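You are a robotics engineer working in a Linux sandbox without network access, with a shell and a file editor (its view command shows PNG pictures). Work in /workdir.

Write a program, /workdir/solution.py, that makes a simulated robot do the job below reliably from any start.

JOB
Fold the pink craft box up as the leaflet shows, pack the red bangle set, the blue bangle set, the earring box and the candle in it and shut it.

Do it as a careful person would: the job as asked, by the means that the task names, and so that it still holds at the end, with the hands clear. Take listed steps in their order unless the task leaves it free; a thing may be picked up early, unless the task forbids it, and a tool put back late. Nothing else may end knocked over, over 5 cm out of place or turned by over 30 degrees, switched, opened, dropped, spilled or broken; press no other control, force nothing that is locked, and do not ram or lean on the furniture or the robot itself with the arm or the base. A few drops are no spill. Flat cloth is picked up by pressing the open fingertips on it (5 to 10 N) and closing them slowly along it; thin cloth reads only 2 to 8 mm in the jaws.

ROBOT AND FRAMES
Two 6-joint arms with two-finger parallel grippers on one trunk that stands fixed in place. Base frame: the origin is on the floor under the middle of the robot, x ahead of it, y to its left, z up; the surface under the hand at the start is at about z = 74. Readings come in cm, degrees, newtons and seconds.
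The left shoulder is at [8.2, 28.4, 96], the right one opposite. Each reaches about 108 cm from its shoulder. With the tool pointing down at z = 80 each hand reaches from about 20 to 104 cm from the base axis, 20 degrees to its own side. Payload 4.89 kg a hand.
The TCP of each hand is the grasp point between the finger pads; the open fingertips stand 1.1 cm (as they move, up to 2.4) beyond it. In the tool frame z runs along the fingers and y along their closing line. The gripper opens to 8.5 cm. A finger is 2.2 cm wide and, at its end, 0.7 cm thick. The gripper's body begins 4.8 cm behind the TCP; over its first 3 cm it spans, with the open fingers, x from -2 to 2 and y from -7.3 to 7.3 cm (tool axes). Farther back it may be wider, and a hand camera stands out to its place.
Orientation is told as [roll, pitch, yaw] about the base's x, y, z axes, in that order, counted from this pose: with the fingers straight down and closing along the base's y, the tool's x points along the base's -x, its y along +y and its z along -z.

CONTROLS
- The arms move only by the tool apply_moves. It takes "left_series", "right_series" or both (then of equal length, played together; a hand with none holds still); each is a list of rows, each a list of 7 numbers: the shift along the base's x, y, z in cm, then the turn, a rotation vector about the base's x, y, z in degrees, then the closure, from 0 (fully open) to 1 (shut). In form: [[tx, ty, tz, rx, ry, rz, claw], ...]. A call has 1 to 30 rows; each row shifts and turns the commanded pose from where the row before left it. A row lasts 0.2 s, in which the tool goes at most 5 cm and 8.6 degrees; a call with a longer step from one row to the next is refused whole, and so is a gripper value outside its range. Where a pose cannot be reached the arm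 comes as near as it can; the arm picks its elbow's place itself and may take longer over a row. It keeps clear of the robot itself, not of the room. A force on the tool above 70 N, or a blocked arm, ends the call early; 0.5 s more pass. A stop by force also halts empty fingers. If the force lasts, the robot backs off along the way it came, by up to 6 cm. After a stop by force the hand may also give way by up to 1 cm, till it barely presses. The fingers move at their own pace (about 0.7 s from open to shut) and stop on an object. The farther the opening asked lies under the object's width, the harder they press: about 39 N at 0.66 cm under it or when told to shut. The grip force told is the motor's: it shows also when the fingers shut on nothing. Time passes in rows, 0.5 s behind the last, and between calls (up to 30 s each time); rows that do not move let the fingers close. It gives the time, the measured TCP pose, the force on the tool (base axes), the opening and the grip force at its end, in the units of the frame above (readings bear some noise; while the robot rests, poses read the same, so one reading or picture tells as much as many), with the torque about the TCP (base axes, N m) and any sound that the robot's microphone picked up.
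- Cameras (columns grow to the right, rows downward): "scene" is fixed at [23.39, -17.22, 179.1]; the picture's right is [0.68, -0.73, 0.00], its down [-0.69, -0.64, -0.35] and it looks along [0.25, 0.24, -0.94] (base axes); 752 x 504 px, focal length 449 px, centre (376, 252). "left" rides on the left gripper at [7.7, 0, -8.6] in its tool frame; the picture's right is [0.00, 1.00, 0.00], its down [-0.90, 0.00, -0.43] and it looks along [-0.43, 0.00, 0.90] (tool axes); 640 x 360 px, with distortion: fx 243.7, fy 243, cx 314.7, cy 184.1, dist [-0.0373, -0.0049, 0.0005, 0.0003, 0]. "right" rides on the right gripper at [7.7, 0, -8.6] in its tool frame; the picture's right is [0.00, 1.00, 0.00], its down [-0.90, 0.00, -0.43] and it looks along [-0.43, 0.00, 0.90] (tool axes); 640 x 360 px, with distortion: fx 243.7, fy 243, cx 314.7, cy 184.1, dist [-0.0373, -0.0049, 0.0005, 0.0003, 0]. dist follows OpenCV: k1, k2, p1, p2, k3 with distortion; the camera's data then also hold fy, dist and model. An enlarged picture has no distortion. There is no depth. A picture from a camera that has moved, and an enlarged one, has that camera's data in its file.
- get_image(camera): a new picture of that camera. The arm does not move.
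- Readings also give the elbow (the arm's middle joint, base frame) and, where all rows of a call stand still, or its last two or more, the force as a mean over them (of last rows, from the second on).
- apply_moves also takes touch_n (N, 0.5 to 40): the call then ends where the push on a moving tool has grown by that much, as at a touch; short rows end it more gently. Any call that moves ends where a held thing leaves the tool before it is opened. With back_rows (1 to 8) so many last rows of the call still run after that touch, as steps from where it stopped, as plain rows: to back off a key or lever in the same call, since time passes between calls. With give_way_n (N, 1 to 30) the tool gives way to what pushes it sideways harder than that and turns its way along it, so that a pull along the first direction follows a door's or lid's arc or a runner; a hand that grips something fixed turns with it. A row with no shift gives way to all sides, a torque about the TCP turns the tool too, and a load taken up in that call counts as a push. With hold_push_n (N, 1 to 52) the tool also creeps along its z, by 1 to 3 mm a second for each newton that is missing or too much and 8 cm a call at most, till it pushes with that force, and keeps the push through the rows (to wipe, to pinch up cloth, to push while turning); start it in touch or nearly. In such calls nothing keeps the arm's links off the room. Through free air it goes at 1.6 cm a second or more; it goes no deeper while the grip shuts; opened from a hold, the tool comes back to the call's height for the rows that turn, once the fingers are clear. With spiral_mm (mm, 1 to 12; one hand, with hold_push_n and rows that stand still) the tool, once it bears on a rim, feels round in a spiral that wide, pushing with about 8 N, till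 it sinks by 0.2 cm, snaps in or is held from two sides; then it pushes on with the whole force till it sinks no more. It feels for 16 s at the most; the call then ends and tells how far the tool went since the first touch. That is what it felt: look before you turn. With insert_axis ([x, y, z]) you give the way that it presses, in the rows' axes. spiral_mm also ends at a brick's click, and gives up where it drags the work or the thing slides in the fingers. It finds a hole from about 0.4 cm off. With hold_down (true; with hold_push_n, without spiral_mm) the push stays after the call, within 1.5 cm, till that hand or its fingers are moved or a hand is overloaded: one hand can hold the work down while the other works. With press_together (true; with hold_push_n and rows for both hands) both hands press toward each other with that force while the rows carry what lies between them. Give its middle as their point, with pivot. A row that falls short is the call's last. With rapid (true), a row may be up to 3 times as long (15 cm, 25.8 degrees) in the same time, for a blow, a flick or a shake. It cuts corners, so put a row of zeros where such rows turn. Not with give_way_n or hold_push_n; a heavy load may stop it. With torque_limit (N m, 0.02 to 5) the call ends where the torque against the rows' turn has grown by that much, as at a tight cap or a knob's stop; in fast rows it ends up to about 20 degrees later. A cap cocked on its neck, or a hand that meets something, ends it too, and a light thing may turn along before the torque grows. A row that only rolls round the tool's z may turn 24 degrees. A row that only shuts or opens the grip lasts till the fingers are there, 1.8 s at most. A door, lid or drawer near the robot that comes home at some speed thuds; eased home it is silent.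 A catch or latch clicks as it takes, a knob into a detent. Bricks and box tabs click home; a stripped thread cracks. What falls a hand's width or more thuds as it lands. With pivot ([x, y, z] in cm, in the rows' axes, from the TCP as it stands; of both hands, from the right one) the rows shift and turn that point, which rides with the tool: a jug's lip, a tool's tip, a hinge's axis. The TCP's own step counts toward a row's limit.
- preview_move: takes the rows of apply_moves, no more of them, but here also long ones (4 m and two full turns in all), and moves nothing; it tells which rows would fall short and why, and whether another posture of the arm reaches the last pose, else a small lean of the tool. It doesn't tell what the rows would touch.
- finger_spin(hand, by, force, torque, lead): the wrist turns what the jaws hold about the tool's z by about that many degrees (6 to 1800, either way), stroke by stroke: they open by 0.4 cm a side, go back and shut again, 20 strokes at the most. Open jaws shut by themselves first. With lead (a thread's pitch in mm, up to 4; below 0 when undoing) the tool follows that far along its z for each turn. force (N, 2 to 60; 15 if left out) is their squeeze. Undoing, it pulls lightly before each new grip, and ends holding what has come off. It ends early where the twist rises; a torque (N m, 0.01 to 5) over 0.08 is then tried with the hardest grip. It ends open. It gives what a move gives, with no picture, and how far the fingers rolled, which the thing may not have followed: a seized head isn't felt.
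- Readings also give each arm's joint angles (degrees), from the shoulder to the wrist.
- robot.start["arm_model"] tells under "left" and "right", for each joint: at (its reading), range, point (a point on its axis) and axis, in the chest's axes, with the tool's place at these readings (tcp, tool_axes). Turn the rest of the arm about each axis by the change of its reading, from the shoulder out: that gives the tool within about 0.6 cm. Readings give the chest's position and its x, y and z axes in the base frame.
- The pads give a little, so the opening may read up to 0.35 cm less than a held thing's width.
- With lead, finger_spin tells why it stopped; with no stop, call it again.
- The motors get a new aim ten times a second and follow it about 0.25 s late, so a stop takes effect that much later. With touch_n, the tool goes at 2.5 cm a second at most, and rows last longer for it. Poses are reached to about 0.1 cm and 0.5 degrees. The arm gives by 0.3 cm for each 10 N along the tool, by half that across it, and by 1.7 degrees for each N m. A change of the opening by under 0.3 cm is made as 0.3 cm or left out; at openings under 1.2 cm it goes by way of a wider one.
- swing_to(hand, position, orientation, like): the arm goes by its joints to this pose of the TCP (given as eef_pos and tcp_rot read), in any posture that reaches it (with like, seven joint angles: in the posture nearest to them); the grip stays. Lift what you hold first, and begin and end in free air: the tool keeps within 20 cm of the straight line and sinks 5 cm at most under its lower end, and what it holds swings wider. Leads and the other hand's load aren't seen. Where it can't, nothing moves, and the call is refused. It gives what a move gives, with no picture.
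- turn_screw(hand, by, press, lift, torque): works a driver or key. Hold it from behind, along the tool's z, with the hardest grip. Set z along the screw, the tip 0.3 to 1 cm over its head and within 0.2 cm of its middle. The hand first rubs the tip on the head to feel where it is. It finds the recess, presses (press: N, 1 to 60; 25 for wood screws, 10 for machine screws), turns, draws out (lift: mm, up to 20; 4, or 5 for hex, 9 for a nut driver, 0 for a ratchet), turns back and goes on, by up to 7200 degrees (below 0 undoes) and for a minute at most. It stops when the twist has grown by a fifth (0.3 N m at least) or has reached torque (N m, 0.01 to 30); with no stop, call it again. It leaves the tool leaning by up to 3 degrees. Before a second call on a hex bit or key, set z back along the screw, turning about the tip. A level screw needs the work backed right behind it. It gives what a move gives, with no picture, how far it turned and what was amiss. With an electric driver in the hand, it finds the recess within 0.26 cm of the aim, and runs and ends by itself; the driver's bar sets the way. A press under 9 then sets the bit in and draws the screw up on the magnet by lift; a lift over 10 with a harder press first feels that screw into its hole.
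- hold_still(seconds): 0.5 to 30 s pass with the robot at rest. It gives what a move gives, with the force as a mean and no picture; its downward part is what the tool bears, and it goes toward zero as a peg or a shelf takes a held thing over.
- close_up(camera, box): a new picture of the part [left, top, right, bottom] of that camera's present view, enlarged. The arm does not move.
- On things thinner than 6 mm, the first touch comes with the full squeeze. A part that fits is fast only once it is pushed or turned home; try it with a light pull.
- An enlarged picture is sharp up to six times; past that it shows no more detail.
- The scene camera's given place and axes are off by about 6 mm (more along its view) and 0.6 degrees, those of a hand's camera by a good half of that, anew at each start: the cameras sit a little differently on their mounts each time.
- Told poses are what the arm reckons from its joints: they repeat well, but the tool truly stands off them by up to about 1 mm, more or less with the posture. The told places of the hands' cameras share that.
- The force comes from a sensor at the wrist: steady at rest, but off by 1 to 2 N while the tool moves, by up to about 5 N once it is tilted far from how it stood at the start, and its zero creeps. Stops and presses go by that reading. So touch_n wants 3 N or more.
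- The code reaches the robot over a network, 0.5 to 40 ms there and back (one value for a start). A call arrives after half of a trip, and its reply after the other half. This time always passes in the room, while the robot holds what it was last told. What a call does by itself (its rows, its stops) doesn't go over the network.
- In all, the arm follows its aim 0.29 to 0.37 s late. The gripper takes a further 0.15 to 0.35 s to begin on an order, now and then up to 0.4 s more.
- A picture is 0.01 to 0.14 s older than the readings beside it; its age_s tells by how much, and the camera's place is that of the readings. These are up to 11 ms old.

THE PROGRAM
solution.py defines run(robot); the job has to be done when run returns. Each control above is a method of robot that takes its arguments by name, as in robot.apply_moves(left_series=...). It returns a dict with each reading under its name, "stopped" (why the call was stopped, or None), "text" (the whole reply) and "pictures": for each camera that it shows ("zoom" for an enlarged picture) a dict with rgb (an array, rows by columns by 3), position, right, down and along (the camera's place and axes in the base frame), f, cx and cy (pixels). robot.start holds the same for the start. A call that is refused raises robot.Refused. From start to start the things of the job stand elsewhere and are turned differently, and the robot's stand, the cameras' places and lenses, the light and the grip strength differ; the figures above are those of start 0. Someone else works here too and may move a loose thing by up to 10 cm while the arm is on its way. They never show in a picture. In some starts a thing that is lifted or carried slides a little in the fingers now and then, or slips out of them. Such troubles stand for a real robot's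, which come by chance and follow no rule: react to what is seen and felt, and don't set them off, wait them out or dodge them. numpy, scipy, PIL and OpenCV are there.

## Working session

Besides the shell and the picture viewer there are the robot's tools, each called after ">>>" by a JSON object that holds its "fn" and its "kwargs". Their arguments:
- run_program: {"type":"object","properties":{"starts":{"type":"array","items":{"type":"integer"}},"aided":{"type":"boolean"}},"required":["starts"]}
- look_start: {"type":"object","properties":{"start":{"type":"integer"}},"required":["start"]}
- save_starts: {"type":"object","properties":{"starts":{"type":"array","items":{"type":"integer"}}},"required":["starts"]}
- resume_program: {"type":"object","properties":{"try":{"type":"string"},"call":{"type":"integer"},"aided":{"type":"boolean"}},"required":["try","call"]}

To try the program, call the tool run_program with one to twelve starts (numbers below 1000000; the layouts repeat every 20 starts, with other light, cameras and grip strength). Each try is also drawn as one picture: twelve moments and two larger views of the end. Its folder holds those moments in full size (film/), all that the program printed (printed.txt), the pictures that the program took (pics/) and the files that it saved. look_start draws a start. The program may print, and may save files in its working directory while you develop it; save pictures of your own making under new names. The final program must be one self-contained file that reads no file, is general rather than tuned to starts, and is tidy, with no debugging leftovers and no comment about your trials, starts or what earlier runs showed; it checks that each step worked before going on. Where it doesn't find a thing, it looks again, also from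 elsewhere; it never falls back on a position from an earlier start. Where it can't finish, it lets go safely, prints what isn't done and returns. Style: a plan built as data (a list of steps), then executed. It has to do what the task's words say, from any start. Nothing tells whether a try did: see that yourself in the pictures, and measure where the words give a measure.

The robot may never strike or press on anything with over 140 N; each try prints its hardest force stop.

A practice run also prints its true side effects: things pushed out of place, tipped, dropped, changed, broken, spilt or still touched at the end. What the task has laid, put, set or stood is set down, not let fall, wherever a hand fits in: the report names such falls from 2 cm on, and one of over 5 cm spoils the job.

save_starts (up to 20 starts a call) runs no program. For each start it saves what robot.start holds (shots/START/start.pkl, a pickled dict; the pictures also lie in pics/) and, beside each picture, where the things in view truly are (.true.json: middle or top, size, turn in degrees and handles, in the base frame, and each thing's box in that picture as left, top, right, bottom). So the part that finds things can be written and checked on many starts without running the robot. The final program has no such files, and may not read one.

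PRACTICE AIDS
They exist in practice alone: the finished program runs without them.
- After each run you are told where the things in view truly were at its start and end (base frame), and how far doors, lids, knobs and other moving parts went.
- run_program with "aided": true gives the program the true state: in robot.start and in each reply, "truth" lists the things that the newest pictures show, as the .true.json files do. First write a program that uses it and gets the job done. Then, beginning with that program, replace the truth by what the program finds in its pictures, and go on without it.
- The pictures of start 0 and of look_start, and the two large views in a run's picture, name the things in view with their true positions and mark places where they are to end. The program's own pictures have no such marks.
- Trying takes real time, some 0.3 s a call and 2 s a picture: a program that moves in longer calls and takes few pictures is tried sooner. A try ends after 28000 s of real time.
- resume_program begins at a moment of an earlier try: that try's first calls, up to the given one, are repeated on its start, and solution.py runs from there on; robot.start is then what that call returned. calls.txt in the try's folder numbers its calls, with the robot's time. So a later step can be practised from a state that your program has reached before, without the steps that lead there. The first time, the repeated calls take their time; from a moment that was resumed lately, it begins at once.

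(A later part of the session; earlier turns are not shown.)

```bash
cd /workdir && cat src/i_pack.py
```

```text
# ----------------------------------------------------------------------------- finding and packing

GRIP_HEIGHT, CARRY_HEIGHT = 0.25, 6.0
HELD = 3.0


def find_box(job):
    """Find the flat blank, and set the hand cameras right by looking at it from several sides."""
    rig = job.rig
    views = [rig.view(camera, picture) for camera, picture in rig.robot.start["pictures"].items()]
    if len(job.fence):
        views = job.views((*HANDS, "scene"))
    rough = fit_box(search(Box(48, 0, 0, TABLE_GUESS), views, 24, 60), views, mounts=dict(rig.mounts))[0]
    job.box = Box(rough.x, rough.y, rough.heading, TABLE_GUESS)
    job.set_fence()
    wide, close = [], []
    for hand in HANDS:
        job.fly(hand, PARK[hand], make_way=False)
        wide += job.views([hand])
    wide += job.views(["scene"])
    for hand, s in SIDE.items():
        for at, lean, yaw in (((5, 8 * s, 20), 25 * s, 90 * s), ((-1, 0, 10), 0, 0), ((5, -2 * s, 12), 0, -90 * s)):
            choices = options([[way(at, lean * V, OPEN)]], [yaw, 0.7 * yaw])
            (_, pose, k), = job.choose(choices, hands=[hand])
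            job.fly(hand, pose)
            close += job.views([hand])
            if yaw == 0 and hand == "left":
                feel_table(job, Hand(job, hand, choices.paths[k], k))
        if hand == "left":
            job.park(hand)
    job.box, shares, _ = fit_box(job.box, close, mounts=rig.mounts)
    if shares.min() < 0.6:
        raise Trouble("the views of the blank do not agree")
    for view in wide:
        view.set_mount(rig.mounts[view.camera])
        view.balance_on_table(job.box)
    for name, kind in KINDS.items():
        gift, agreement = find_gift(kind, wide[:2] + close, job.box, job.box.to_base(5 * U)[:2], 45)
        if agreement > 0.45:
            job.gifts[name] = gift
    job.set_fence()


def feel_table(job, hand):
    hand.go([way((-1, 0, 1.5), gap=OPEN)], 3)
    if not hand.go([way((-1, 0, -1), gap=OPEN)], 0.2, touch_n=3):
        raise Trouble("the table is not felt")
    job.box.table += hand.tip()[2] - CARD
    hand.rise(8)


def is_inside(job, gift):
    return (abs(job.box.from_base(vec(*gift.at, 0))[:2]) < (6, 7.5)).all()


def off_its_spot(job, gift):
    return norm(job.box.from_base(vec(*gift.at, 0))[:2] - gift.kind.spot)


def sight(job, name, views, near, reach):
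    """The gift as these views show it, on the table or in the box, or None."""
    for height, needed in ((0, 0.45), (CARD, 0.35)):
        gift, agreement = find_gift(KINDS[name], views, job.box, near, reach, height)
        if agreement > needed and is_inside(job, gift) == (height > 0):
            return gift
    return None


def hunt(job, name):
    """Look for a gift from one place after another."""
    places = [(0, 0)] + [(u, s * v) for u, v in ((2, 20), (18, 22), (-14, 16), (4, 34)) for s in (1, -1)]
    if name in job.gifts:
        was = job.box.from_base(vec(*job.gifts[name].at, 0))[:2]
        places.sort(key=lambda place: norm(was - place))
    for u, v in places:
        try:
            plan = job.choose(options([[way((u, v, 19), gap=OPEN)]], steps(-90, 90, 45)))
        except Trouble:
            continue
        job.arrive(plan)
        gift = sight(job, name, job.views([plan[0][0]]), job.box.to_base(5 * U)[:2], 48)
        if gift:
            return gift
    raise Trouble(f"the {name} is nowhere to be seen")


def grip_way(foot, width, yaw, pitch, gap=0.0):
    """The fingers on both sides of a gift that stands at `foot`; they lean away from the camera by `pitch`."""
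    tips = np.asarray(foot) + (GRIP_HEIGHT + PAD_WIDTH / 2 * sin(pitch)) * Z
    return np.r_[way(tips, pitch * vec(cos(yaw), sin(yaw)), width, yaw=yaw)[:6], gap]


def grip_options(job, gift):
    """Down over the gift; best upright, wide open and with the fingers across its length."""
    kind, foot = gift.kind, job.box.from_base(vec(*gift.at, gift.foot))
    sides = [(yaw, kind.length) for yaw in steps(-165, 180, 15)]
    if not gift.round:
        yaws = wrap(gift.yaw - job.box.heading + vec(90, -90, 0, 180))
        sides = zip(yaws, (kind.length, kind.length, kind.width, kind.width))
    paths, costs = [], []
    for (yaw, width), pitch, spare in product(sides, (0, 12, 20), (2.2, 0.9)[int(is_inside(job, gift)):]):
        paths.append([raised(grip_way(foot, width, yaw, pitch, width + spare), height) for height in (HOVER, 0)])
        costs.append(abs(yaw) / 200 + pitch / 8 + 3 * (kind.length - width) + 3 * (2.2 - spare))
    return options(paths, [0], costs)


def reach_over(job, name):
    """Bring a hand over a gift and look again from there, in case it has been moved."""
    job.gifts[name] = gift = job.gifts.get(name) or hunt(job, name)
    for _ in range(5):
        job.set_fence()
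        choices = grip_options(job, job.gifts.pop(name))
        try:
            plan = job.choose(choices, gripping=True)
        finally:
            job.gifts[name] = gift
        job.arrive(plan)
        (hand, _, k), = plan
        seen = sight(job, name, job.views([hand]), gift.at, 14)
        settled = seen and norm(seen.at - gift.at) < 1 and (gift.round or abs(sin(seen.yaw - gift.yaw)) < 0.2)
        job.gifts[name] = gift = seen or hunt(job, name)
        if settled:
            paths = grip_options(job, gift).paths
            return Hand(job, hand, paths[norm(wrap(paths[:, 0, 3:] - choices.paths[k, 0, 3:])).argmin()], k)
    raise Trouble(f"the {name} does not stay in one place")


def pick(job, name):
    """Take a gift. Where it lies too close beside the box, the box is slid away from it first."""
    try:
        hand = reach_over(job, name)
    except NoRoom:
        if name in job.gifts and not is_inside(job, job.gifts[name]):
            u, v, _ = job.box.from_base(vec(*job.gifts[name].at, 0))
            move_box(job, -4 * np.sign(v) * V if u > -7 else 4 * U)
        raise
    gift = job.gifts[name]
    hand.go([hand.path[0], raised(hand.path[1], 1.8 + 2 * is_inside(job, gift))])
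    if hand.go(hand.path[1:], 0.5, touch_n=4):
        if not is_inside(job, gift):
            raise Trouble(f"something is in the way of the fingers at the {name}")
        hand.rise(0.3)  # it may lie on another gift
    if not gift.kind.width - 0.6 < hand.grip(0) < gift.kind.length + 0.6:
        raise Trouble(f"the fingers missed the {name}")
    job.rig.carrier, job.taken_from = hand.name, job.rig.pose[hand.name]
    del job.gifts[name]
    hand.rise(CARRY_HEIGHT - foot_height(job, hand))


def foot_height(job, hand):
    """How far above the table the foot of the gift in the fingers is."""
    return hand.tip()[2] - GRIP_HEIGHT - PAD_WIDTH / 2 * sin(norm(job.taken_from[3:5]))


def slippage(job, hand, kind):
    """How far the gift has slid in the fingers, in the box's axes."""
    if hand.gap() < HELD:
        raise Trouble("it slipped out of the fingers")
    near = job.box.to_base(hand.tip())[:2]
    gift, agreement = find_gift(kind, job.views([hand.name]), job.box, near, 6, foot_height(job, hand))
    slid = (job.box.from_base(vec(*gift.at, 0)) - hand.tip())[0] if agreement > 0.35 else 0
    return slid * U * (0.4 < abs(slid) < 2.5)


def pack(job, name):
    """Set a gift down on its spot in the box; it comes down wide of the gifts that are there."""
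    kind = KINDS[name]
    if not job.rig.carrier:
        pick(job, name)
    (u, v), pitch, width = kind.spot, norm(job.taken_from[3:5]), job.rig.gap(job.rig.carrier)
    feet = (1.15 * u, v, CARRY_HEIGHT), (1.15 * u, v, CARD + 0.8), (u, v, CARD + 0.6), (u, v, -0.4)
    paths = vec(*[[grip_way(foot, width, yaw, pitch) for foot in feet] for yaw in ALONG_V])
    hand, = job.take_places(options(paths[:, :1], [0]), hands=[job.rig.carrier])
    path = paths[hand.choice] - np.r_[slippage(job, hand, kind), 0, 0, hand.yaw, 0]
    hand.go(path[:1])
    touched = hand.go(path[1:], 0.4, touch_n=3.5)
    if not touched or foot_height(job, hand) > CARD + 1.5:
        raise Trouble("it does not come down on the floor of the box")
    job.rig.carrier = None
    hand.grip(width + 0.6)
    hand.rise(HOVER)
    job.gifts[name] = (sight(job, name, job.views([hand.name]), job.box.to_base((*kind.spot, 0))[:2], 12)
                       or hunt(job, name))
    if off_its_spot(job, job.gifts[name]) > 0.8:
        raise Trouble("it does not lie in its place")


def confirm(job, name):
    """Pack a gift anew unless it still lies in its place."""
    if not job.rig.carrier:
        job.gifts[name] = hunt(job, name)
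    if job.rig.carrier or off_its_spot(job, job.gifts[name]) > 1.3:
        pack(job, name)
```

```bash
cd /workdir && cat src/a_base.py src/b_box.py src/c_arm.py
```

```text
"""Fold the pink mailer box, pack the four gifts in it and shut it.

Lengths are in cm, angles in degrees. The box frame has its origin on the table under the
middle of the box's floor, u towards the lid, v to the left and z up.
"""
import re
from collections import namedtuple
from contextlib import suppress
from itertools import product

import cv2
import numpy as np
from scipy.optimize import least_squares
from scipy.spatial.transform import Rotation

U, V, Z = np.eye(3)
HANDS = ("left", "right")
SIDE = {"left": 1, "right": -1}
OTHER = {"left": "right", "right": "left"}
TABLE_GUESS = 74.0


class Trouble(Exception):
    """A step did not work out."""


class NoRoom(Trouble):
    """The hands have no room for a step."""


class OutOfReach(Trouble):
    """An arm stopped short of a pose."""


def vec(*values):
    return np.array(values, float)


def norm(v):
    return np.linalg.norm(v, axis=-1)


def unit(v):
    return v / norm(v)[..., None]


def sin(angle):
    return np.sin(np.radians(angle))


def cos(angle):
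    return np.cos(np.radians(angle))


def wrap(angle):
    return (angle + 180) % 360 - 180


def turn(rotvec):
    return Rotation.from_rotvec(rotvec, degrees=True).as_matrix()


def steps(first, last, step):
    """Evenly spaced values from first to last, at most step apart."""
    return np.linspace(first, last, int(np.ceil(abs(last - first) / step - 1e-9)) + 1)


def arc(hinge, out, radius, angle, off=0.0):
    """Point on a panel that lay along `out` and is raised by `angle`; `off` its outer face."""
    along, normal = cos(angle) * out + sin(angle) * Z, sin(angle) * out - cos(angle) * Z
    return hinge + radius * along + off * normal


# ----------------------------------------------------------------------------- the box
# The blank is a tree of flat panels. Each is given by its parent, a point on its crease,
# the way it points from there when flat, and its outline on the flat blank. The floor's angle
# tells how far the box is tipped over its back crease.

CARD = 0.3
Panel = namedtuple("Panel", "parent hinge out outline length normals offsets pink")


def make_panel(parent, hinge, out, outline, creases=(0,)):
    """`creases` numbers the sides of the outline that are folds rather than cut edges."""
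    outline = np.array(outline, float)
    sides = np.roll(outline, -1, 0) - outline
    normals = unit(np.stack([sides[:, 1], -sides[:, 0], 0 * sides[:, 0]], 1))
    normals *= np.sign(((outline - outline.mean(0)) * normals[:, :2]).sum(1))[:, None]
    offsets = (normals[:, :2] * outline).sum(1)
    pink = [k in creases for k in range(len(outline))] + [True, True]
    hinge = vec(*hinge, CARD / 2)
    return Panel(parent, hinge, out, outline, ((outline - hinge[:2]) @ out[:2]).max(),
                 np.vstack([normals, Z, -Z]), np.r_[offsets, CARD, 0], np.array(pink))


def strip(u0, u1, half0, half1=None):
    half1 = half1 or half0
    return [(u0, half0), (u0, -half0), (u1, -half1), (u1, half1)]


def make_blank():
    panels = {
        "floor": make_panel(None, (7.17, 0), -U, strip(-7.17, 7.17, 8.15), (0, 1, 2, 3)),
        "front wall": make_panel("floor", (-7.17, 0), -U, strip(-7.17, -11.72, 8.3), (0, 2)),
        "wall top": make_panel("front wall", (-11.72, 0), -U, strip(-11.72, -12.35, 7.9), (0, 2)),
        "inner wall": make_panel("wall top", (-12.35, 0), -U, strip(-12.35, -16.7, 7.9, 7.6)),
        "back wall": make_panel("floor", (7.17, 0), U, strip(7.17, 11.66, 8.15), (0, 2)),
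        "lid": make_panel("back wall", (11.66, 0), U, strip(11.66, 24.95, 7.7), (0, 1, 2, 3)),
        "flap": make_panel("lid", (24.95, 0), U, strip(24.95, 28.75, 7.3, 6.1))}
    for name, s in SIDE.items():
        def mirror(*points):
            return [(u, s * v) for u, v in points]
        side = name + " side"
        panels[side] = make_panel("floor", (0, s * 8.15), s * V, mirror(
            (-6.85, 8.15), (6.85, 8.15), (6.85, 12.7), (-6.85, 12.7)), (0, 1, 3))
        panels[name + " front ear"] = make_panel(side, (-6.85, s * 8.15), -U, mirror(
            (-6.85, 12.45), (-6.85, 8.45), (-12.65, 8.45), (-12.65, 11.45), (-10.8, 12.45)))
        panels[name + " back ear"] = make_panel(side, (6.85, s * 8.15), U, mirror(
            (6.85, 12.45), (6.85, 8.45), (12.1, 8.45), (12.1, 11.45), (10.2, 12.45)))
        panels[name + " wing"] = make_panel("lid", (18.3, s * 7.7), s * V, mirror(
            (24.3, 7.7), (12.3, 7.7), (12.7, 8.8), (13.5, 9.7), (14.7, 10.6), (16.4, 11.45), (23, 11.45)))
    return panels


PANELS = make_blank()


def outline_points(spacing):
    """Points along all edges of both faces of each panel, with the edges' directions."""
    found = {}
    for name, panel in PANELS.items():
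        rows = []
        for a, b, out in zip(panel.outline, np.roll(panel.outline, -1, 0), panel.normals):
            count = int(norm(b - a) / spacing)
            rows += [(*(a + (b - a) * (k + 0.5) / count), z, *out) for k in range(count) for z in (0, CARD)
                     if count < 5 or 0 < k < count - 1]
        rows = np.array(rows)
        on_tab = (rows[:, 0] < -16.6) & (abs(abs(rows[:, 1]) - 4.5) < 2)
        found[name] = rows[~on_tab]
    return found


def face_points(spacing):
    """Points spread over the middle plane of each panel."""
    found = {}
    for name, panel in PANELS.items():
        low, high = panel.outline.min(0) + 0.3, panel.outline.max(0) - 0.3
        grid = vec(*product(steps(low[0], high[0], spacing), steps(low[1], high[1], spacing), [CARD / 2]))
        found[name] = grid[(grid @ panel.normals.T < panel.offsets).all(1)]
    return found


EDGE_POINTS, FACE_POINTS = outline_points(0.6), face_points(1.5)


class Box:
    """Where the box stands and how far each crease is folded."""

    def __init__(self, x, y, heading, table, angles=None):
        self.x, self.y, self.heading, self.table = x, y, heading, table
        self.angles = dict(angles or dict.fromkeys(PANELS, 0.0))

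    def but(self, angles=(), shift=(0, 0, 0, 0)):
        return Box(*(vec(self.x, self.y, self.heading, self.table) + shift), {**self.angles, **dict(angles)})

    @property
    def origin(self):
        return vec(self.x, self.y, self.table)

    @property
    def axes(self):
        return turn(self.heading * Z)

    def to_base(self, points):
        return np.asarray(points, float) @ self.axes.T + self.origin

    def from_base(self, points):
        return (points - self.origin) @ self.axes

    def poses(self, ways):
        """Hand poses given in the box frame, in the base frame."""
        poses = np.array(ways, float).reshape(-1, 7)
        poses[:, :3] = self.to_base(poses[:, :3])
        poses[:, 3:5] = poses[:, 3:5] @ self.axes[:2, :2].T
        poses[:, 5] += self.heading
        return poses

    def frames(self):
        """For each panel, the turn and shift that take it from the flat blank to its place."""
        folds = turn([np.cross(p.out, Z) * self.angles[name] for name, p in PANELS.items()])
        frames = {None: (self.axes, self.origin)}
        for fold, (name, panel) in zip(folds, PANELS.items()):
            axes, shift = frames[panel.parent]
            frames[name] = axes @ fold, shift + axes @ (panel.hinge - fold @ panel.hinge)
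        del frames[None]
        return frames

    def place(self, points):
        return np.vstack([points[name][:, :3] @ axes.T + shift for name, (axes, shift) in self.frames().items()])

    def balls(self):
        """Small balls on the parts of the box that stand up."""
        points = self.place(FACE_POINTS)
        points = points[points[:, 2] > self.table + 1]
        return np.c_[points, np.full(len(points), 0.4)]

    def cast(self, eye, rays, names=PANELS):
        """For each ray, how far off it meets the card (or inf), and whether that is pink there."""
        depth, pink = np.full(len(rays), np.inf), np.zeros(len(rays), bool)
        frames = self.frames()
        for name in names:
            (axes, shift), panel = frames[name], PANELS[name]
            normals = panel.normals @ axes.T
            slope = normals @ rays.T + 1e-12
            reach = (panel.offsets - normals @ (eye - shift))[:, None] / slope
            entry = np.where(slope < 0, reach, 0)
            near = entry.max(0)
            hit = (near < np.where(slope > 0, reach, np.inf).min(0)) & (near < depth) & (near > 0)
            depth[hit], pink[hit] = near[hit], panel.pink[entry[:, hit].argmax(0)]
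        return depth, pink


def carried_by(name):
    """The panel and all that hang on it."""
    return [name] + [n for child, p in PANELS.items() if p.parent == name for n in carried_by(child)]


# ----------------------------------------------------------------------------- the arms
# A hand's pose is [x, y, z, lean x, lean y, yaw, gap]: the TCP, the way and amount that the
# gripper's body leans, its yaw (0: camera towards -x, closing along y) and its opening.

OPEN = 8.52
PAD, PAD_WIDTH = 0.7, 2.2
SHOULDER = vec(6, 42, 96)
UPPER_ARM, FOREARM, ARM_OFFSET, WRIST_LINK, WRIST_TO_TCP = 42.5, 39.2, 13.4, 10.0, 24.2
SHOULDER_BASE, BASE_RADIUS = vec(3, 45.4, 94.6), 19.8
ROLL_LIMIT = 162


def tip_length(gap):
    """How far the fingertips stand beyond the TCP."""
    return np.sqrt(5.75 ** 2 - (gap / 2 - 0.57) ** 2) - 3.36


def tilt(lean):
    lean = np.asarray(lean, float)
    return turn(np.stack([-lean[..., 1], lean[..., 0], 0 * lean[..., 0]], -1))


def tool_axes(pose):
    return tilt(pose[..., 3:5]) @ turn(pose[..., 5:6] * Z) * vec(-1, 1, -1)


def way(at, lean=(0, 0), gap=0.0, off=(0, 0), yaw=0.0):
    """The pose that brings the point `off` from the middle of the fingertips to `at`."""
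    tcp = np.asarray(at, float) + tilt(lean[:2]) @ vec(-off[0], -off[1], tip_length(gap))
    return vec(*tcp, lean[0], lean[1], yaw, gap)


def posture(hand, poses):
    """Joint places of an arm for the poses, and by how much it is within its range."""
    side, axes = SIDE[hand], tool_axes(poses)
    down = axes[:, :, 2]
    shoulder = SHOULDER * vec(1, side, 1)
    wrist = poses[:, :3] - WRIST_TO_TCP * down
    rel = wrist - shoulder
    swing = np.degrees(np.arctan2(rel[:, 1], rel[:, 0])
                       + side * np.arcsin(np.clip(ARM_OFFSET / norm(rel[:, :2]), 0, 1)))
    ahead = np.stack([cos(swing), sin(swing), 0 * swing], 1)
    inward = side * np.cross(ahead, Z)
    link = side * unit(np.cross(inward, down))
    knee = wrist - WRIST_LINK * link
    end = knee - ARM_OFFSET * inward - shoulder
    span = norm(end)
    rise = np.arctan2(end[:, 2], (end * ahead).sum(1)) + np.arccos(np.clip(
        (UPPER_ARM ** 2 + span ** 2 - FOREARM ** 2) / (2 * UPPER_ARM * span), -1, 1))
    elbow = shoulder + UPPER_ARM * (np.cos(rise)[:, None] * ahead + np.sin(rise)[:, None] * Z)
    across = axes[:, :, 0]
    roll = np.degrees(np.arctan2((np.cross(link, across) * down).sum(1), -(link * across).sum(1)))
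    roll = poses[:, 5] - swing + wrap(roll - poses[:, 5] + swing)
    from_base = norm(end + shoulder - 2 * inward - SHOULDER_BASE * vec(1, side, 1)) - BASE_RADIUS
    spare = np.min([UPPER_ARM + FOREARM - 1 - span, (ROLL_LIMIT - abs(roll)) / 3, from_base], 0)
    return dict(shoulder=shoulder + 0 * wrist, elbow=elbow, end=end + shoulder, knee=knee, wrist=wrist,
                inward=inward, link=link, axes=axes, swing=swing, from_base=from_base, spare=spare)


def hand_balls(poses):
    """Balls (x, y, z, radius) that cover the gripper; the first four are the finger pads."""
    half, tip = poses[:, 6] / 2, tip_length(poses[:, 6])
    balls = [(0, s * (half + out), tip - back, r)
             for out, back, r in ((0.35, 0.8, 1.0), (0.5, 2.7, 1.2)) for s in (1, -1)]
    for s in (1, -1):
        balls += [(0, s * (half + 1.5), tip - 5.0, 1.7), (0, s * (0.6 * half + 3.0), tip - 7.2, 1.9),
                  (0, s * (0.25 * half + 4.4), tip - 9.3, 2.0), (0, s * (0.5 * half + 0.5), tip - 7.0, 2.0)]
    balls += [(0, 0, -7.5, 3.4), (0, 0, -10.5, 4.2), (0, 0, -14, 4.2), (0, 0, -17.5, 4.2),
              (8.2, 0, -9.6, 2.9), (5.5, 0, -12, 2.2), (-4.2, 0, -11.5, 2.7)]
    local = np.stack([np.stack(np.broadcast_arrays(*ball, half)[:4], 1) for ball in balls], 1)
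    local[..., :3] = poses[:, None, :3] + local[..., :3] @ tool_axes(poses).transpose(0, 2, 1)
    return local


def loaded_balls(poses, gap):
    """Balls that cover the gripper and the gift that keeps it open by `gap`."""
    load = vec((1.9, 0, 1.5), (-1.9, 0, 1.5), *product((1.3, -1.3), (1.4, -1.4), [1.5]))
    load = poses[:, None, :3] + load @ tool_axes(poses).transpose(0, 2, 1)
    return np.hstack([hand_balls(np.insert(poses[:, :6], 6, gap, 1)), np.insert(load, 3, 1.0, 2)])


def arm_balls(hand, poses):
    """Balls that cover the gripper and the arm."""
    p = posture(hand, poses)
    inward, down = p["inward"], p["axes"][:, :, 2]
    tubes = [(p["wrist"] + 3 * down, p["wrist"] - 3 * down, 4.4, 3),
             (p["knee"] + 5 * p["link"], p["knee"] - 3 * p["link"], 4.4, 3),
             (p["end"] + 8 * inward, p["end"] - 2 * inward, 4.4, 4),
             (p["end"], p["elbow"], 4.9, 10),
             (p["elbow"] + 16 * inward, p["elbow"] + 2 * inward, 6.5, 4),
             (p["elbow"] + 13.8 * inward, p["shoulder"] + 13.8 * inward, 6.3, 9)]
    balls = [np.c_[a + (b - a) * t, np.full(len(poses), r)] for a, b, r, n in tubes for t in np.linspace(0, 1, n)]
    return np.concatenate([hand_balls(poses), np.stack(balls, 1)], 1)


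def room(balls, others):
    """For each set of balls, its least distance from the other balls."""
    a, b = balls.reshape(-1, 4).astype(np.float32), others.reshape(-1, 4).astype(np.float32)
    square = (a[:, :3] ** 2).sum(1)[:, None] + (b[:, :3] ** 2).sum(1) - 2 * a[:, :3] @ b[:, :3].T
    distance = (np.sqrt(np.maximum(square, 0)) - b[:, 3]).min(1, initial=99) - a[:, 3]
    return distance.reshape(len(balls), -1).min(1)
```

```bash
cd /workdir && cat src/f_move.py src/j_plan.py src/e_gift.py; cat dev/fk.sh dev/fk2.sh dev/mk.py /tmp/r1.py
```

```text
# ----------------------------------------------------------------------------- moving

FAST = 4.5


class Rig:
    """The robot's two hands, moved by poses in the base frame."""

    def __init__(self, robot):
        self.robot, self.reading, self.heard, self.carrier = robot, dict(robot.start), "", None
        self.pose = {hand: vec(0, 0, 0, 0, 0, 0, self.gap(hand)) for hand in HANDS}
        self.mounts = {camera: np.zeros(6) for camera in (*HANDS, "scene")}
        for hand in HANDS:
            self.sync(hand)

    def measured(self, hand):
        axes = Rotation.from_euler("xyz", self.reading[hand + "_tcp_rot"], degrees=True).as_matrix()
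        lean = np.degrees(axes[:2, 2] / np.sinc(np.arccos(min(axes[2, 2], 1)) / np.pi))
        spin = tilt(lean).T @ axes
        yaw = np.degrees(np.arctan2(spin[1, 0], spin[0, 0]))
        pose = vec(*self.reading[hand + "_eef_pos"], *lean, yaw, self.gap(hand))
        pose[5] = self.pose[hand][5] + wrap(pose[5] - self.pose[hand][5])
        return pose

    def sync(self, hand):
        """Go on from where the hand truly is."""
        self.pose[hand] = np.r_[self.measured(hand)[:6], self.pose[hand][6]]

    def gap(self, hand):
        return self.reading[hand + "_gripper_width"]

    def clicked(self):
        """Whether both tabs have been heard going home."""
        return self.heard.count("click") > 1

    def balls(self, hand):
        return arm_balls(hand, self.measured(hand)[None])[0]

    def view(self, camera, picture=None):
        picture = picture or self.robot.get_image(camera=camera)["pictures"][camera]
        return View(camera, picture, self.mounts[camera], np.vstack([self.balls(hand) for hand in HANDS]))

    def track(self, paths, speed, still=0):
        """The poses, row by row, that take the hands through their paths side by side."""
        chains = {hand: np.vstack([self.pose[hand], path]) for hand, path in paths.items()}
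        legs = np.array([np.diff(chain, axis=0) for chain in chains.values()])
        turning = np.hypot(1.05 * norm(legs[..., 3:5]), legs[..., 5])
        counts = np.ceil(np.maximum(norm(legs[..., :3]) / speed, turning / 7.5).max(0) + 1e-9).astype(int)
        times = np.concatenate([[0]] + [k + np.arange(1, n + 1) / n for k, n in enumerate(counts)]
                               + [[len(counts)] * still])
        return {hand: np.stack([np.interp(times, np.arange(len(chain)), c) for c in chain.T], 1)
                for hand, chain in chains.items()}

    @staticmethod
    def rows(track):
        axes = tool_axes(track)
        turns = Rotation.from_matrix(axes[1:] @ axes[:-1].transpose(0, 2, 1)).as_rotvec(degrees=True)
        return np.c_[np.diff(track[:, :3], axis=0), turns, np.clip(1 - track[1:, 6] / OPEN, 0, 1)].round(5).tolist()

    def play(self, paths, speed=FAST, still=0, **options):
        """Move the hands, `speed` cm a row at most. Returns whether a touch ended the move."""
        tracks = self.track(paths, speed, still)
        for first in range(0, len(next(iter(tracks.values()))) - 1, 30):
            parts = {hand: track[first:first + 31] for hand, track in tracks.items()}
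            reply = self.robot.apply_moves(**{h + "_series": self.rows(part) for h, part in parts.items()}, **options)
            self.reading = {**self.reading, **reply}
            self.heard += "".join(line for line in reply["text"].splitlines() if "heard" in line)
            short = "".join(line for line in reply["text"].splitlines() if "out of reach" in line)
            stop = reply["stopped"] or short
            row = int((re.findall(r"row (\d+)", stop) or [30])[0])
            for hand, part in parts.items():
                self.pose[hand] = part[:row + 1][-1].copy()
                if stop:
                    self.sync(hand)
            if "as was asked" in stop:
                return True
            if "left the tool" in stop and not self.carrier:
                rest = {hand: track[min(first + row, len(track) - 1):] for hand, track in tracks.items()}
                return self.play(rest, speed, **options)
            if stop:
                raise (OutOfReach if stop == short else Trouble)(stop.split(";")[0])
        return False


class Hand:
    """One hand at work: it keeps its chosen path's yaw and is moved by ways in the box frame."""

    def __init__(self, job, name, path, choice):
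        self.job, self.rig, self.name, self.choice = job, job.rig, name, choice
        self.yaw, self.path = path[0, 5], path - path[0, 5] * np.eye(7)[5]

    def poses(self, ways):
        poses = self.job.box.poses(ways)
        now = self.rig.pose[self.name][5]
        poses[:, 5] = now + wrap(poses[:, 5] + self.yaw - now)
        return poses

    def go(self, ways, speed=2.0, still=0, **options):
        return self.rig.play({self.name: self.poses(ways)}, speed, still, **options)

    def shift(self, by, speed=2.0, still=0, **options):
        goal = self.rig.pose[self.name] + np.r_[self.job.box.axes @ by, 0, 0, 0, 0]
        return self.rig.play({self.name: [goal]}, speed, still, **options)

    def grip(self, gap):
        """Set the opening; returns the opening that came about."""
        self.rig.play({self.name: [np.r_[self.rig.pose[self.name][:6], gap]]}, still=2)
        return self.gap()

    def gap(self):
        return self.rig.gap(self.name)

    def rise(self, by):
        with suppress(OutOfReach):
            self.shift(by * Z, 2.5)
        self.rig.sync(self.name)

    def force(self):
        return vec(*self.rig.reading[self.name + "_force"]) @ self.job.box.axes

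    def tip(self, off=0 * U):
        """Where the point `off` from the middle of the fingertips truly is."""
        pose, box = self.rig.measured(self.name), self.job.box
        return box.from_base(pose[:3] + tilt(pose[3:5]) @ (box.axes @ off - tip_length(pose[6]) * Z))


# ----------------------------------------------------------------------------- the plan

# A step's `creases` are those that may stand anyhow after it has gone wrong.
Step = namedtuple("Step", "text action arguments creases", defaults=((), ()))
TRIES = 5


def make_plan():
    sides = ("right", "left")
    return [Step("find the blank and the gifts", find_box),
            *[Step(f"fold the {side} side up", fold_side, (side,), [side + " side"]) for side in sides],
            Step("make room at the front", free_front_edge),
            *[Step(f"fold the {side} ears in", fold_ears, (side,), carried_by(side + " side")) for side in HANDS],
            Step("raise the front wall", raise_front, (), ["front wall"]),
            Step("roll the inner wall over and lock it", lock_front, (), ["front wall", "left side", "right side"]),
            Step("make room at the back", free_back),
            Step("fold the back wall", fold_back, (), ["floor"]),
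            *[Step(f"fold the {side} wing", fold_wing, (side,), ["floor", side + " wing"]) for side in sides],
            Step("fold the flap", fold_flap, (), ["floor", "flap"]),
            Step("set the box on its floor", set_upright, (), ["floor"]),
            *[Step(f"pack the {name}", pack, (name,)) for name in KINDS],
            *[Step(f"see that the {name} is still in", confirm, (name,)) for name in KINDS],
            Step("shut the lid", shut_lid, (), ["lid", "flap"]),
            Step("take the hands away", clear_hands)]


def clear_hands(job):
    for hand in HANDS:
        job.park(hand)


def let_go(job, name):
    """Free a hand of the card that it holds or presses on, and raise it. A gift stays in it."""
    rig, hand = job.rig, Hand(job, name, np.zeros((1, 7)), 0)
    if rig.carrier == name:
        rig.reading.update(rig.robot.hold_still(seconds=1))
    if rig.carrier == name and hand.gap() < HELD:
        rig.carrier = None
    for _ in range(4):
        if rig.carrier != name and rig.reading[name + "_finger_force"] > 1.5 and 0.1 < hand.gap() < OPEN - 0.3:
            hand.grip(min(hand.gap() + 1.0, OPEN))
    if hand.tip()[2] < 25:
        hand.rise(max(9 - hand.tip()[2], 3))


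def look_again(job, creases):
    """See how the box stands and where the gifts near the hands lie."""
    if len(job.fence):
        job.look(*creases)
        views = job.views()
        for name, gift in job.gifts.items():
            job.gifts[name] = sight(job, name, views, gift.at, 14) or gift


def put_back(job):
    """Set a gift that is still held down where it was taken from."""
    name = job.rig.carrier
    if name:
        hand = Hand(job, name, np.zeros((1, 7)), 0)
        job.fly(name, raised(job.taken_from, CARRY_HEIGHT))
        hand.shift(-(CARRY_HEIGHT + 1) * Z, 0.4, touch_n=3.5)
        job.rig.carrier = None
        let_go(job, name)


def attempt(job, text, action, *arguments):
    """Returns whether the action worked."""
    try:
        action(job, *arguments)
        return True
    except (Trouble, ValueError, job.rig.robot.Refused) as trouble:
        print(f"{text}: {trouble}")
        return False


def carry_out(job, step):
    job.shunned = []
    for _ in range(TRIES):
        job.chosen = []
        if attempt(job, step.text, step.action, *step.arguments):
            return True
        job.shunned += job.chosen
        for hand in HANDS:
            attempt(job, "let go", let_go, hand)
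        attempt(job, "look again", look_again, step.creases)
    return False


def run(robot):
    job, plan = Job(robot), make_plan()
    for number, step in enumerate(plan):
        if not carry_out(job, step):
            attempt(job, "put the gift back", put_back)
            print("Not done: " + "; ".join(left.text for left in plan[number:]))
            return
    print("The box is folded, packed and shut.")
# ----------------------------------------------------------------------------- the gifts
# A gift's outline is a rounded rectangle. It is coloured all over, except for what shows
# inside a `wall` at the top and down to the share `hollow` of its height. `spot` is its
# place in the box.

Kind = namedtuple("Kind", "length width height corner wall hollow hue spread spot")
KINDS = {"red bangle set": Kind(5.6, 5.6, 1.8, 2.8, 0.35, 1, 360, 13, (-2.3, 3.2)),
         "blue bangle set": Kind(5.6, 5.6, 1.8, 2.8, 0.35, 1, 246, 38, (2.85, -3.2)),
         "earring box": Kind(5.2, 4.0, 1.9, 0.1, 9, 0, 183, 18, (3.4, 3.5)),
         "candle": Kind(4.8, 4.8, 1.8, 2.4, 0.4, 0, 35, 14, (-2.7, -3.6))}
LEVELS = np.linspace(1, 0, 5)
WINDOW = vec(*[(x, y, 0) for x, y in product(steps(-4.2, 4.2, 0.2), repeat=2) if np.hypot(x, y) < 4.2])


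def colour_map(view, kind, in_box):
    """How much each pixel has the gift's colour, from 0 to 1. Shaded card is nearly red."""
    hue, saturation, value = cv2.split(cv2.cvtColor(cv2.GaussianBlur(view.colour, (0, 0), 0.7), cv2.COLOR_RGB2HSV))
    least = 0.2 if abs(wrap(kind.hue)) > 20 else 0.4 if in_box else 0.26
    return (np.clip((saturation * value / (value + 6) - least) / 0.12, 0, 1)
            * np.clip((kind.spread - abs(wrap(hue - kind.hue))) / 5, 0, 1))


class Gift:
    """A gift's place: its middle, the way its length points and the height of its foot."""

    def __init__(self, kind, x, y, yaw, foot):
        self.kind, self.at, self.yaw, self.foot = kind, vec(x, y), yaw, foot
        self.round = kind.length == kind.width

    def distance(self, points):
        """How far points (x, y) are outside the outline."""
        kind, axes = self.kind, vec((cos(self.yaw), -sin(self.yaw)), (sin(self.yaw), cos(self.yaw)))
        over = abs((points - self.at) @ axes) - vec(kind.length, kind.width) / 2 + kind.corner
        return (np.hypot(*np.maximum(over, 0).T).T + np.minimum(np.maximum(over[..., 0], over[..., 1]), 0)
                - kind.corner)

    def balls(self):
        """Balls that fill the gift."""
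        grid = vec(*product(steps(-2.4, 2.4, 0.6), repeat=2)) + self.at
        grid = grid[self.distance(grid) < -0.7]
        return np.c_[grid, np.full(len(grid), self.foot + 1), np.full(len(grid), 0.9)]

    def cover(self, crossings, blur):
        """How much of its colour shows along rays, given where these cross its levels."""
        distance = self.distance(crossings)
        through = distance[1 - LEVELS <= self.kind.hollow].max(0) + self.kind.wall
        return np.clip(0.5 + np.minimum(-distance.min(0), through) / blur, 0, 1)

    def window(self, view, colour, box, every):
        """The unhidden rays around the gift: where they cross its levels, and their colour."""
        points = WINDOW[::every] + vec(*self.at, self.foot + self.kind.height / 2)
        points = points[view.shows(points, view.project(points))]
        points = points[box.cast(view.eye, points - view.eye)[0] > 1]
        share = (self.foot + self.kind.height * LEVELS[:, None] - view.eye[2]) / (points[:, 2] - view.eye[2])
        return (view.eye + share[..., None] * (points - view.eye))[..., :2], view.sample(colour, view.project(points))


def fit_gift(gift, views, colours, box):
    """Fit a gift to the views. Returns it and how well its colour agrees, from 0 to 1."""
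    def placed(values):
        return Gift(gift.kind, values[0], values[1], 20 * values[2], gift.foot)

    for blur, every in ((0.8, 4), (0.25, 1 + len(views) // 4)):
        windows = [gift.window(view, colour, box, every) for view, colour in zip(views, colours)]
        crossings, seen = np.hstack([w[0] for w in windows]), np.hstack([w[1] for w in windows])
        if len(seen) * every < 0.5 * len(WINDOW):
            return gift, 0.0
        yaws = [gift.yaw] if gift.round or blur < 0.5 else steps(0, 165, 15)
        start = min((vec(*gift.at, yaw / 20) for yaw in yaws),
                    key=lambda values: abs(placed(values).cover(crossings, blur) - seen).sum())
        gift = placed(start + least_squares(lambda d: np.r_[placed(start + d).cover(crossings, blur) - seen, 0.1 * d],
                                            np.zeros(3), method="lm", xtol=1e-3, ftol=1e-3, max_nfev=30).x)
        cover = gift.cover(crossings, blur)
        agreement = np.minimum(cover, seen).sum() / max(np.maximum(cover, seen).sum(), 150 / every)
        if agreement < 0.25:
            break
    return gift, agreement


def find_gift(kind, views, box, near, reach, height=0.0):
    """The best match for a gift within `reach` of a point, at a height over the table, and how well it agrees."""
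    colours, guesses = [colour_map(view, kind, height > 0) for view in views], []
    foot = box.table + height
    for view, colour in zip(views, colours):
        grow = int(np.clip(0.5 * view.focal[0] / (view.eye[2] - foot), 2, 10)) * 2 + 1
        stats = cv2.connectedComponentsWithStats(cv2.dilate((colour > 0.5).astype(np.uint8), np.ones((grow, grow))))[2]
        rays = view.rays(stats[1:, :2] + stats[1:, 2:4] / 2)
        lengths = (foot + 1 - view.eye[2]) / np.minimum(rays[:, 2], -0.05)
        spots = (view.eye + lengths[:, None] * rays)[:, :2]
        sizes = (stats[1:, 2:4].max(1) - grow) * lengths / view.focal[0]
        for spot in spots[(sizes > 3.2) & (sizes < 16) & (norm(spots - near) < reach)]:
            if all(norm(spot - other) > 1.5 for other in guesses):
                guesses.append(spot)
    found = [fit_gift(Gift(kind, *spot, 0, foot), views, colours, box) for spot in guesses]
    return max(found + [(None, 0.01)], key=lambda match: match[1])


cd /workdir
export OMP_NUM_THREADS=1 OPENBLAS_NUM_THREADS=1
(python dev/fake.py q 0 1 2 3 4 5 6 7 8 9 > /tmp/f1.txt 2>&1 &) ; python dev/fake.py q 10 11 12 13 14 15 16 17 18 19 > /tmp/f2.txt 2>&1
while pgrep -f fake.py >/dev/null; do sleep 2; done
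cat /tmp/f1.txt /tmp/f2.txt | grep -v total | grep -v 'make room.*PARK' | cut -c1-220
cd /workdir
export OMP_NUM_THREADS=1 OPENBLAS_NUM_THREADS=1 MALLOC_MMAP_THRESHOLD_=1000000000 MALLOC_TRIM_THRESHOLD_=1000000000
(python dev/fake.py q $(seq $1 2 $2) > /tmp/f1.txt 2>&1 &) ; python dev/fake.py q $(seq $(($1+1)) 2 $2) > /tmp/f2.txt 2>&1
while pgrep -f fake.py >/dev/null; do sleep 2; done
cat /tmp/f1.txt /tmp/f2.txt | grep -E 'FAIL|Error|PARK[12]0' | cut -c1-260; cat /tmp/f1.txt /tmp/f2.txt | grep -c total
"""usage: mk.py [last=N] [state=path] [aided=0] [verbose=0] [tries=N] | mk.py final"""
import sys,glob,pickle,base64
a=dict(x.split('=') for x in sys.argv[1:] if '=' in x)
s=''.join(open(f).read() for f in sorted(glob.glob('/workdir/src/*.py')))
if 'final' not in sys.argv:
    st='None'
    if 'state' in a:
        f=sorted(glob.glob(a['state']))[0]; d=open(f,'rb').read(); st=f"pickle.loads(base64.b64decode({base64.b64encode(d)!r}))"; print(f,'call',pickle.loads(d)['n'])
    s+=open('/workdir/dev/hook.py').read()+f"LAST={a.get('last',99)}; AIDED={a.get('aided',1)}; VERBOSE={a.get('verbose',1)}; STATE={st}\n"
    if 'tries' in a: s+=f"TRIES={a['tries']}\n"
    if 'extra' in a: s+=open(a['extra']).read()
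open('/workdir/solution.py','w').write(s); compile(s,'s','exec')
import runpy; runpy.run_path('/workdir/solution.py')
import glob,pickle,sys
src=''.join(open(f).read() for f in sorted(glob.glob('/workdir/src/*.py')))
exec(src)
np.set_printoptions(precision=2,suppress=True,linewidth=200)
S=pickle.load(open(glob.glob('runs/063_start61/state15_*')[0],'rb'))
class R: 
    start={'left_gripper_width':8.5,'right_gripper_width':8.5,'left_tcp_rot':[0,0,0],'right_tcp_rot':[0,0,0],'left_eef_pos':[0,0,0],'right_eef_pos':[0,0,0]}
job=Job(R()); job.box=Box(**S['box']); job.fence=S['fence']; job.rig.pose=S['pose']
job.gifts={n:Gift(KINDS[n],*g) for n,g in S['gifts'].items()}
job.rig.measured=lambda h: job.rig.pose[h]
print(job.rig.pose)
g=job.gifts.pop('blue bangle set')
start=job.box.poses([[19.24,-15.67,8.2,0,0,-30,0]])[0]; goal=job.box.poses([[3.28,-3.2,8.19,0,0,0,0]])[0]
job.rig.pose['right']=start; job.rig.carrier='right'
job.rig.pose['left']=PARK['left']
p=job.route('right',goal); print([np.r_[job.box.from_base(q[:3]),q[3:]] for q in p])
poses=job.rig.track({'right':p},1.5)['right']
print(np.c_[job.box.from_base(poses[:,:3]),job.clearances('right',poses,job.box.balls())])
```

```bash
cd /workdir && cat dev/fake.py; ls runs | tail -20
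```

```text
"""dry run of the planning with a fake robot: perfect box knowledge"""
import pickle,sys,time,json,glob
exec(''.join(open(f).read() for f in sorted(glob.glob('src/*.py'))))
np.set_printoptions(precision=1,suppress=True,linewidth=200)
def truths(i):
    T=[]
    for f in glob.glob(f'shots/{i}/pics/*.true.json'):
        d=json.load(open(f)); T+=d if isinstance(d,list) else d['things']
    return T
class Fake:
    class Refused(Exception): pass
    def __init__(s,i):
        s.start=pickle.load(open(f'shots/{i}/start.pkl','rb')); s.r={k:v for k,v in s.start.items() if k!='pictures'}; s.t=0; s.calls=0; s.minroom=99
    def apply_moves(s,**kw):
        r=s.r; r['stopped']=None; r['text']='heard: click, click'*(kw.get('hold_push_n',0)>40); s.calls+=1
        for h in HANDS:
            rows=kw.get(h+'_series')
            if not rows: continue
            assert 1<=len(rows)<=30
            R=Rotation.from_euler('xyz',r[h+'_tcp_rot'],degrees=True); p=vec(*r[h+'_eef_pos'])
            for row in rows:
                assert norm(vec(*row[:3]))<=5 and norm(vec(*row[3:6]))<=8.6,row
                p=p+row[:3]; R=Rotation.from_rotvec(row[3:6],degrees=True)*R; n=len(rows)
                lim=74+(0.1 if 5<OPEN*(1-row[6])<7 and not JOB.rig.carrier else 1.0 if JOB.rig.carrier else .3)
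                if 'touch_n' in kw and p[2]-tip_length(max(OPEN*(1-row[6]),5*bool(JOB.rig.carrier)))-.25*(5<OPEN*(1-row[6])<7)<lim: r['stopped']='as was asked'; break
            r[h+'_eef_pos']=p; r[h+'_tcp_rot']=R.as_euler('xyz',degrees=True); r[h+'_gripper_width']=max(OPEN*(1-row[6]),s.thick)
            r[h+'_force']=[0,0,kw.get('hold_push_n',0)]
        s.t+=.2*n+.5
        return dict(r)
    thick=.3
    def hold_still(s,seconds): return s.r
def look(self,*c): return [self.box.angles[n] for n in c]
Job.look=look
def pry(hand,hinge,out,length,top): hand.go(pry_ways(hinge,out,length,top)); hand.rig.robot.t+=8
def sight(job,name,views,near,reach):
    job.rig.robot.thick=KINDS[name].length if name in job.gifts else .3; return job.gifts.get(name) or Gift(KINDS[name],*near,job.box.heading+90,74.3)
def slippage(*a): return 0*U
Job.views=lambda s,c=0:[]
_choose=Job.choose; _park=Job.park
def park(s,h,a=0): NOTE.append('PARK'+str(a)); _park(s,h,a)
Job.park=park
def choose(self,works,helps=None,**kw):
    t=time.process_time(); plan=_choose(self,works,helps,**kw)
    P=[self.box.poses(c.paths[k]) for (h,_,k),c in zip(plan,(works,helps))]
    cl=[self.clearances(h,p,self.box.balls(),not kw.get('gripping')).min(0) for (h,_,k),p in zip(plan,P) for p[:,5] in [p[:,5]-p[0,5]+_[5]]]
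    ap=room(arm_balls(plan[0][0],P[0]),arm_balls(plan[1][0],P[1])).min() if helps else 99
    NOTE.append(' '.join(f"{h[0]} {c.paths[k,0,[0,1,3,4,5]]}" for (h,_,k),c in zip(plan,(works,helps)))+f' cl {np.min(cl,0).clip(-9,9)} ap {ap:.1f} {time.process_time()-t:.1f}s')
    TIGHT.append(min((np.min(cl,0)/COMFORT[:5]).min(),ap/3)); return plan
Job.choose=choose
_join=Job.join
def join(self,hand,c):
    h=_join(self,hand,c); p=self.rig.pose[hand][None]; ap=room(arm_balls(hand,p),self.rig.balls(OTHER[hand]))[0]; NOTE.append(f'JOIN {hand[0]} {c.paths[h.choice,0,[1,3,4,5]]} ap {ap:.1f}'); TIGHT.append(ap/3 if 'J' not in sys.argv[1] else 0); return h
Job.join=join
_mb=move_box
def move_box(job,by=0*U,tip=0.):
    d=by[0]; _mb(job,by,tip); L=[t for t in T if t['name']=='craft box leaflet']; s=''
    if L and d>0:
        n=vec(cos(L[0]['yaw']+90),sin(L[0]['yaw']+90)); P=job.box.place(EDGE_POINTS); s=f"leaflet {((L[0]['centre'][:2]-P[:,:2])@n-9.8+.72*(P[:,2]-74)).min():.1f}"
    if d>0: NOTE.append(f'SLIDE {d:.1f} {s}'); TIGHT.append(0)
for i0 in [int(x) for x in sys.argv[2:]] or range(20):
    i=i0%20
    rb=Fake(i); JOB=job=Job(rb); T=truths(i); b=[t for t in T if t['name']=='pink craft box'][0]; job.box=Box(*b['centre'][:2],b['yaw']+90,74.); RNG=np.random.default_rng(i0); PERT=i0>=20
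    for t in T:
        n=t['name']
        if n=='bangle set': n=('red ' if job.box.from_base(vec(*t['centre']))[1]>0 else 'blue ')+n
        if n in KINDS: job.gifts[n]=Gift(KINDS[n],*t['centre'][:2],t['yaw'],74)
    job.set_fence(); NOTE=[]; TIGHT=[]
    for h in HANDS: job.park(h)
    for k,st in enumerate(make_plan()):
        if k==0 or k>7 and 'J' in sys.argv[1]: continue
        NOTE=[]; TIGHT=[1]; t0=rb.t
        if PERT and k<14: job.box=job.box.but(shift=RNG.normal(size=4)*(.5,.5,1.,0))
        try: st.action(job,*st.arguments)
        except Trouble as e: print(i0,'FAIL',st.text,e,NOTE); [let_go(job,h) for h in HANDS]; continue
        if 'v' in sys.argv[1] or min(TIGHT)<.35 or 'PARK10' in NOTE: print(i0,st.text,f'{rb.t-t0:.0f}s',*NOTE)
    print(i0,'total',round(rb.t),rb.calls)
065_start64
065_start68
066_start71
066_start72
066_start73
066_start74
066_start75
066_start76
067_start71
067_start72
067_start73
067_start74
067_start75
067_start76
068_start77
068_start78
068_start79
068_start80
068_start81
068_start82
```

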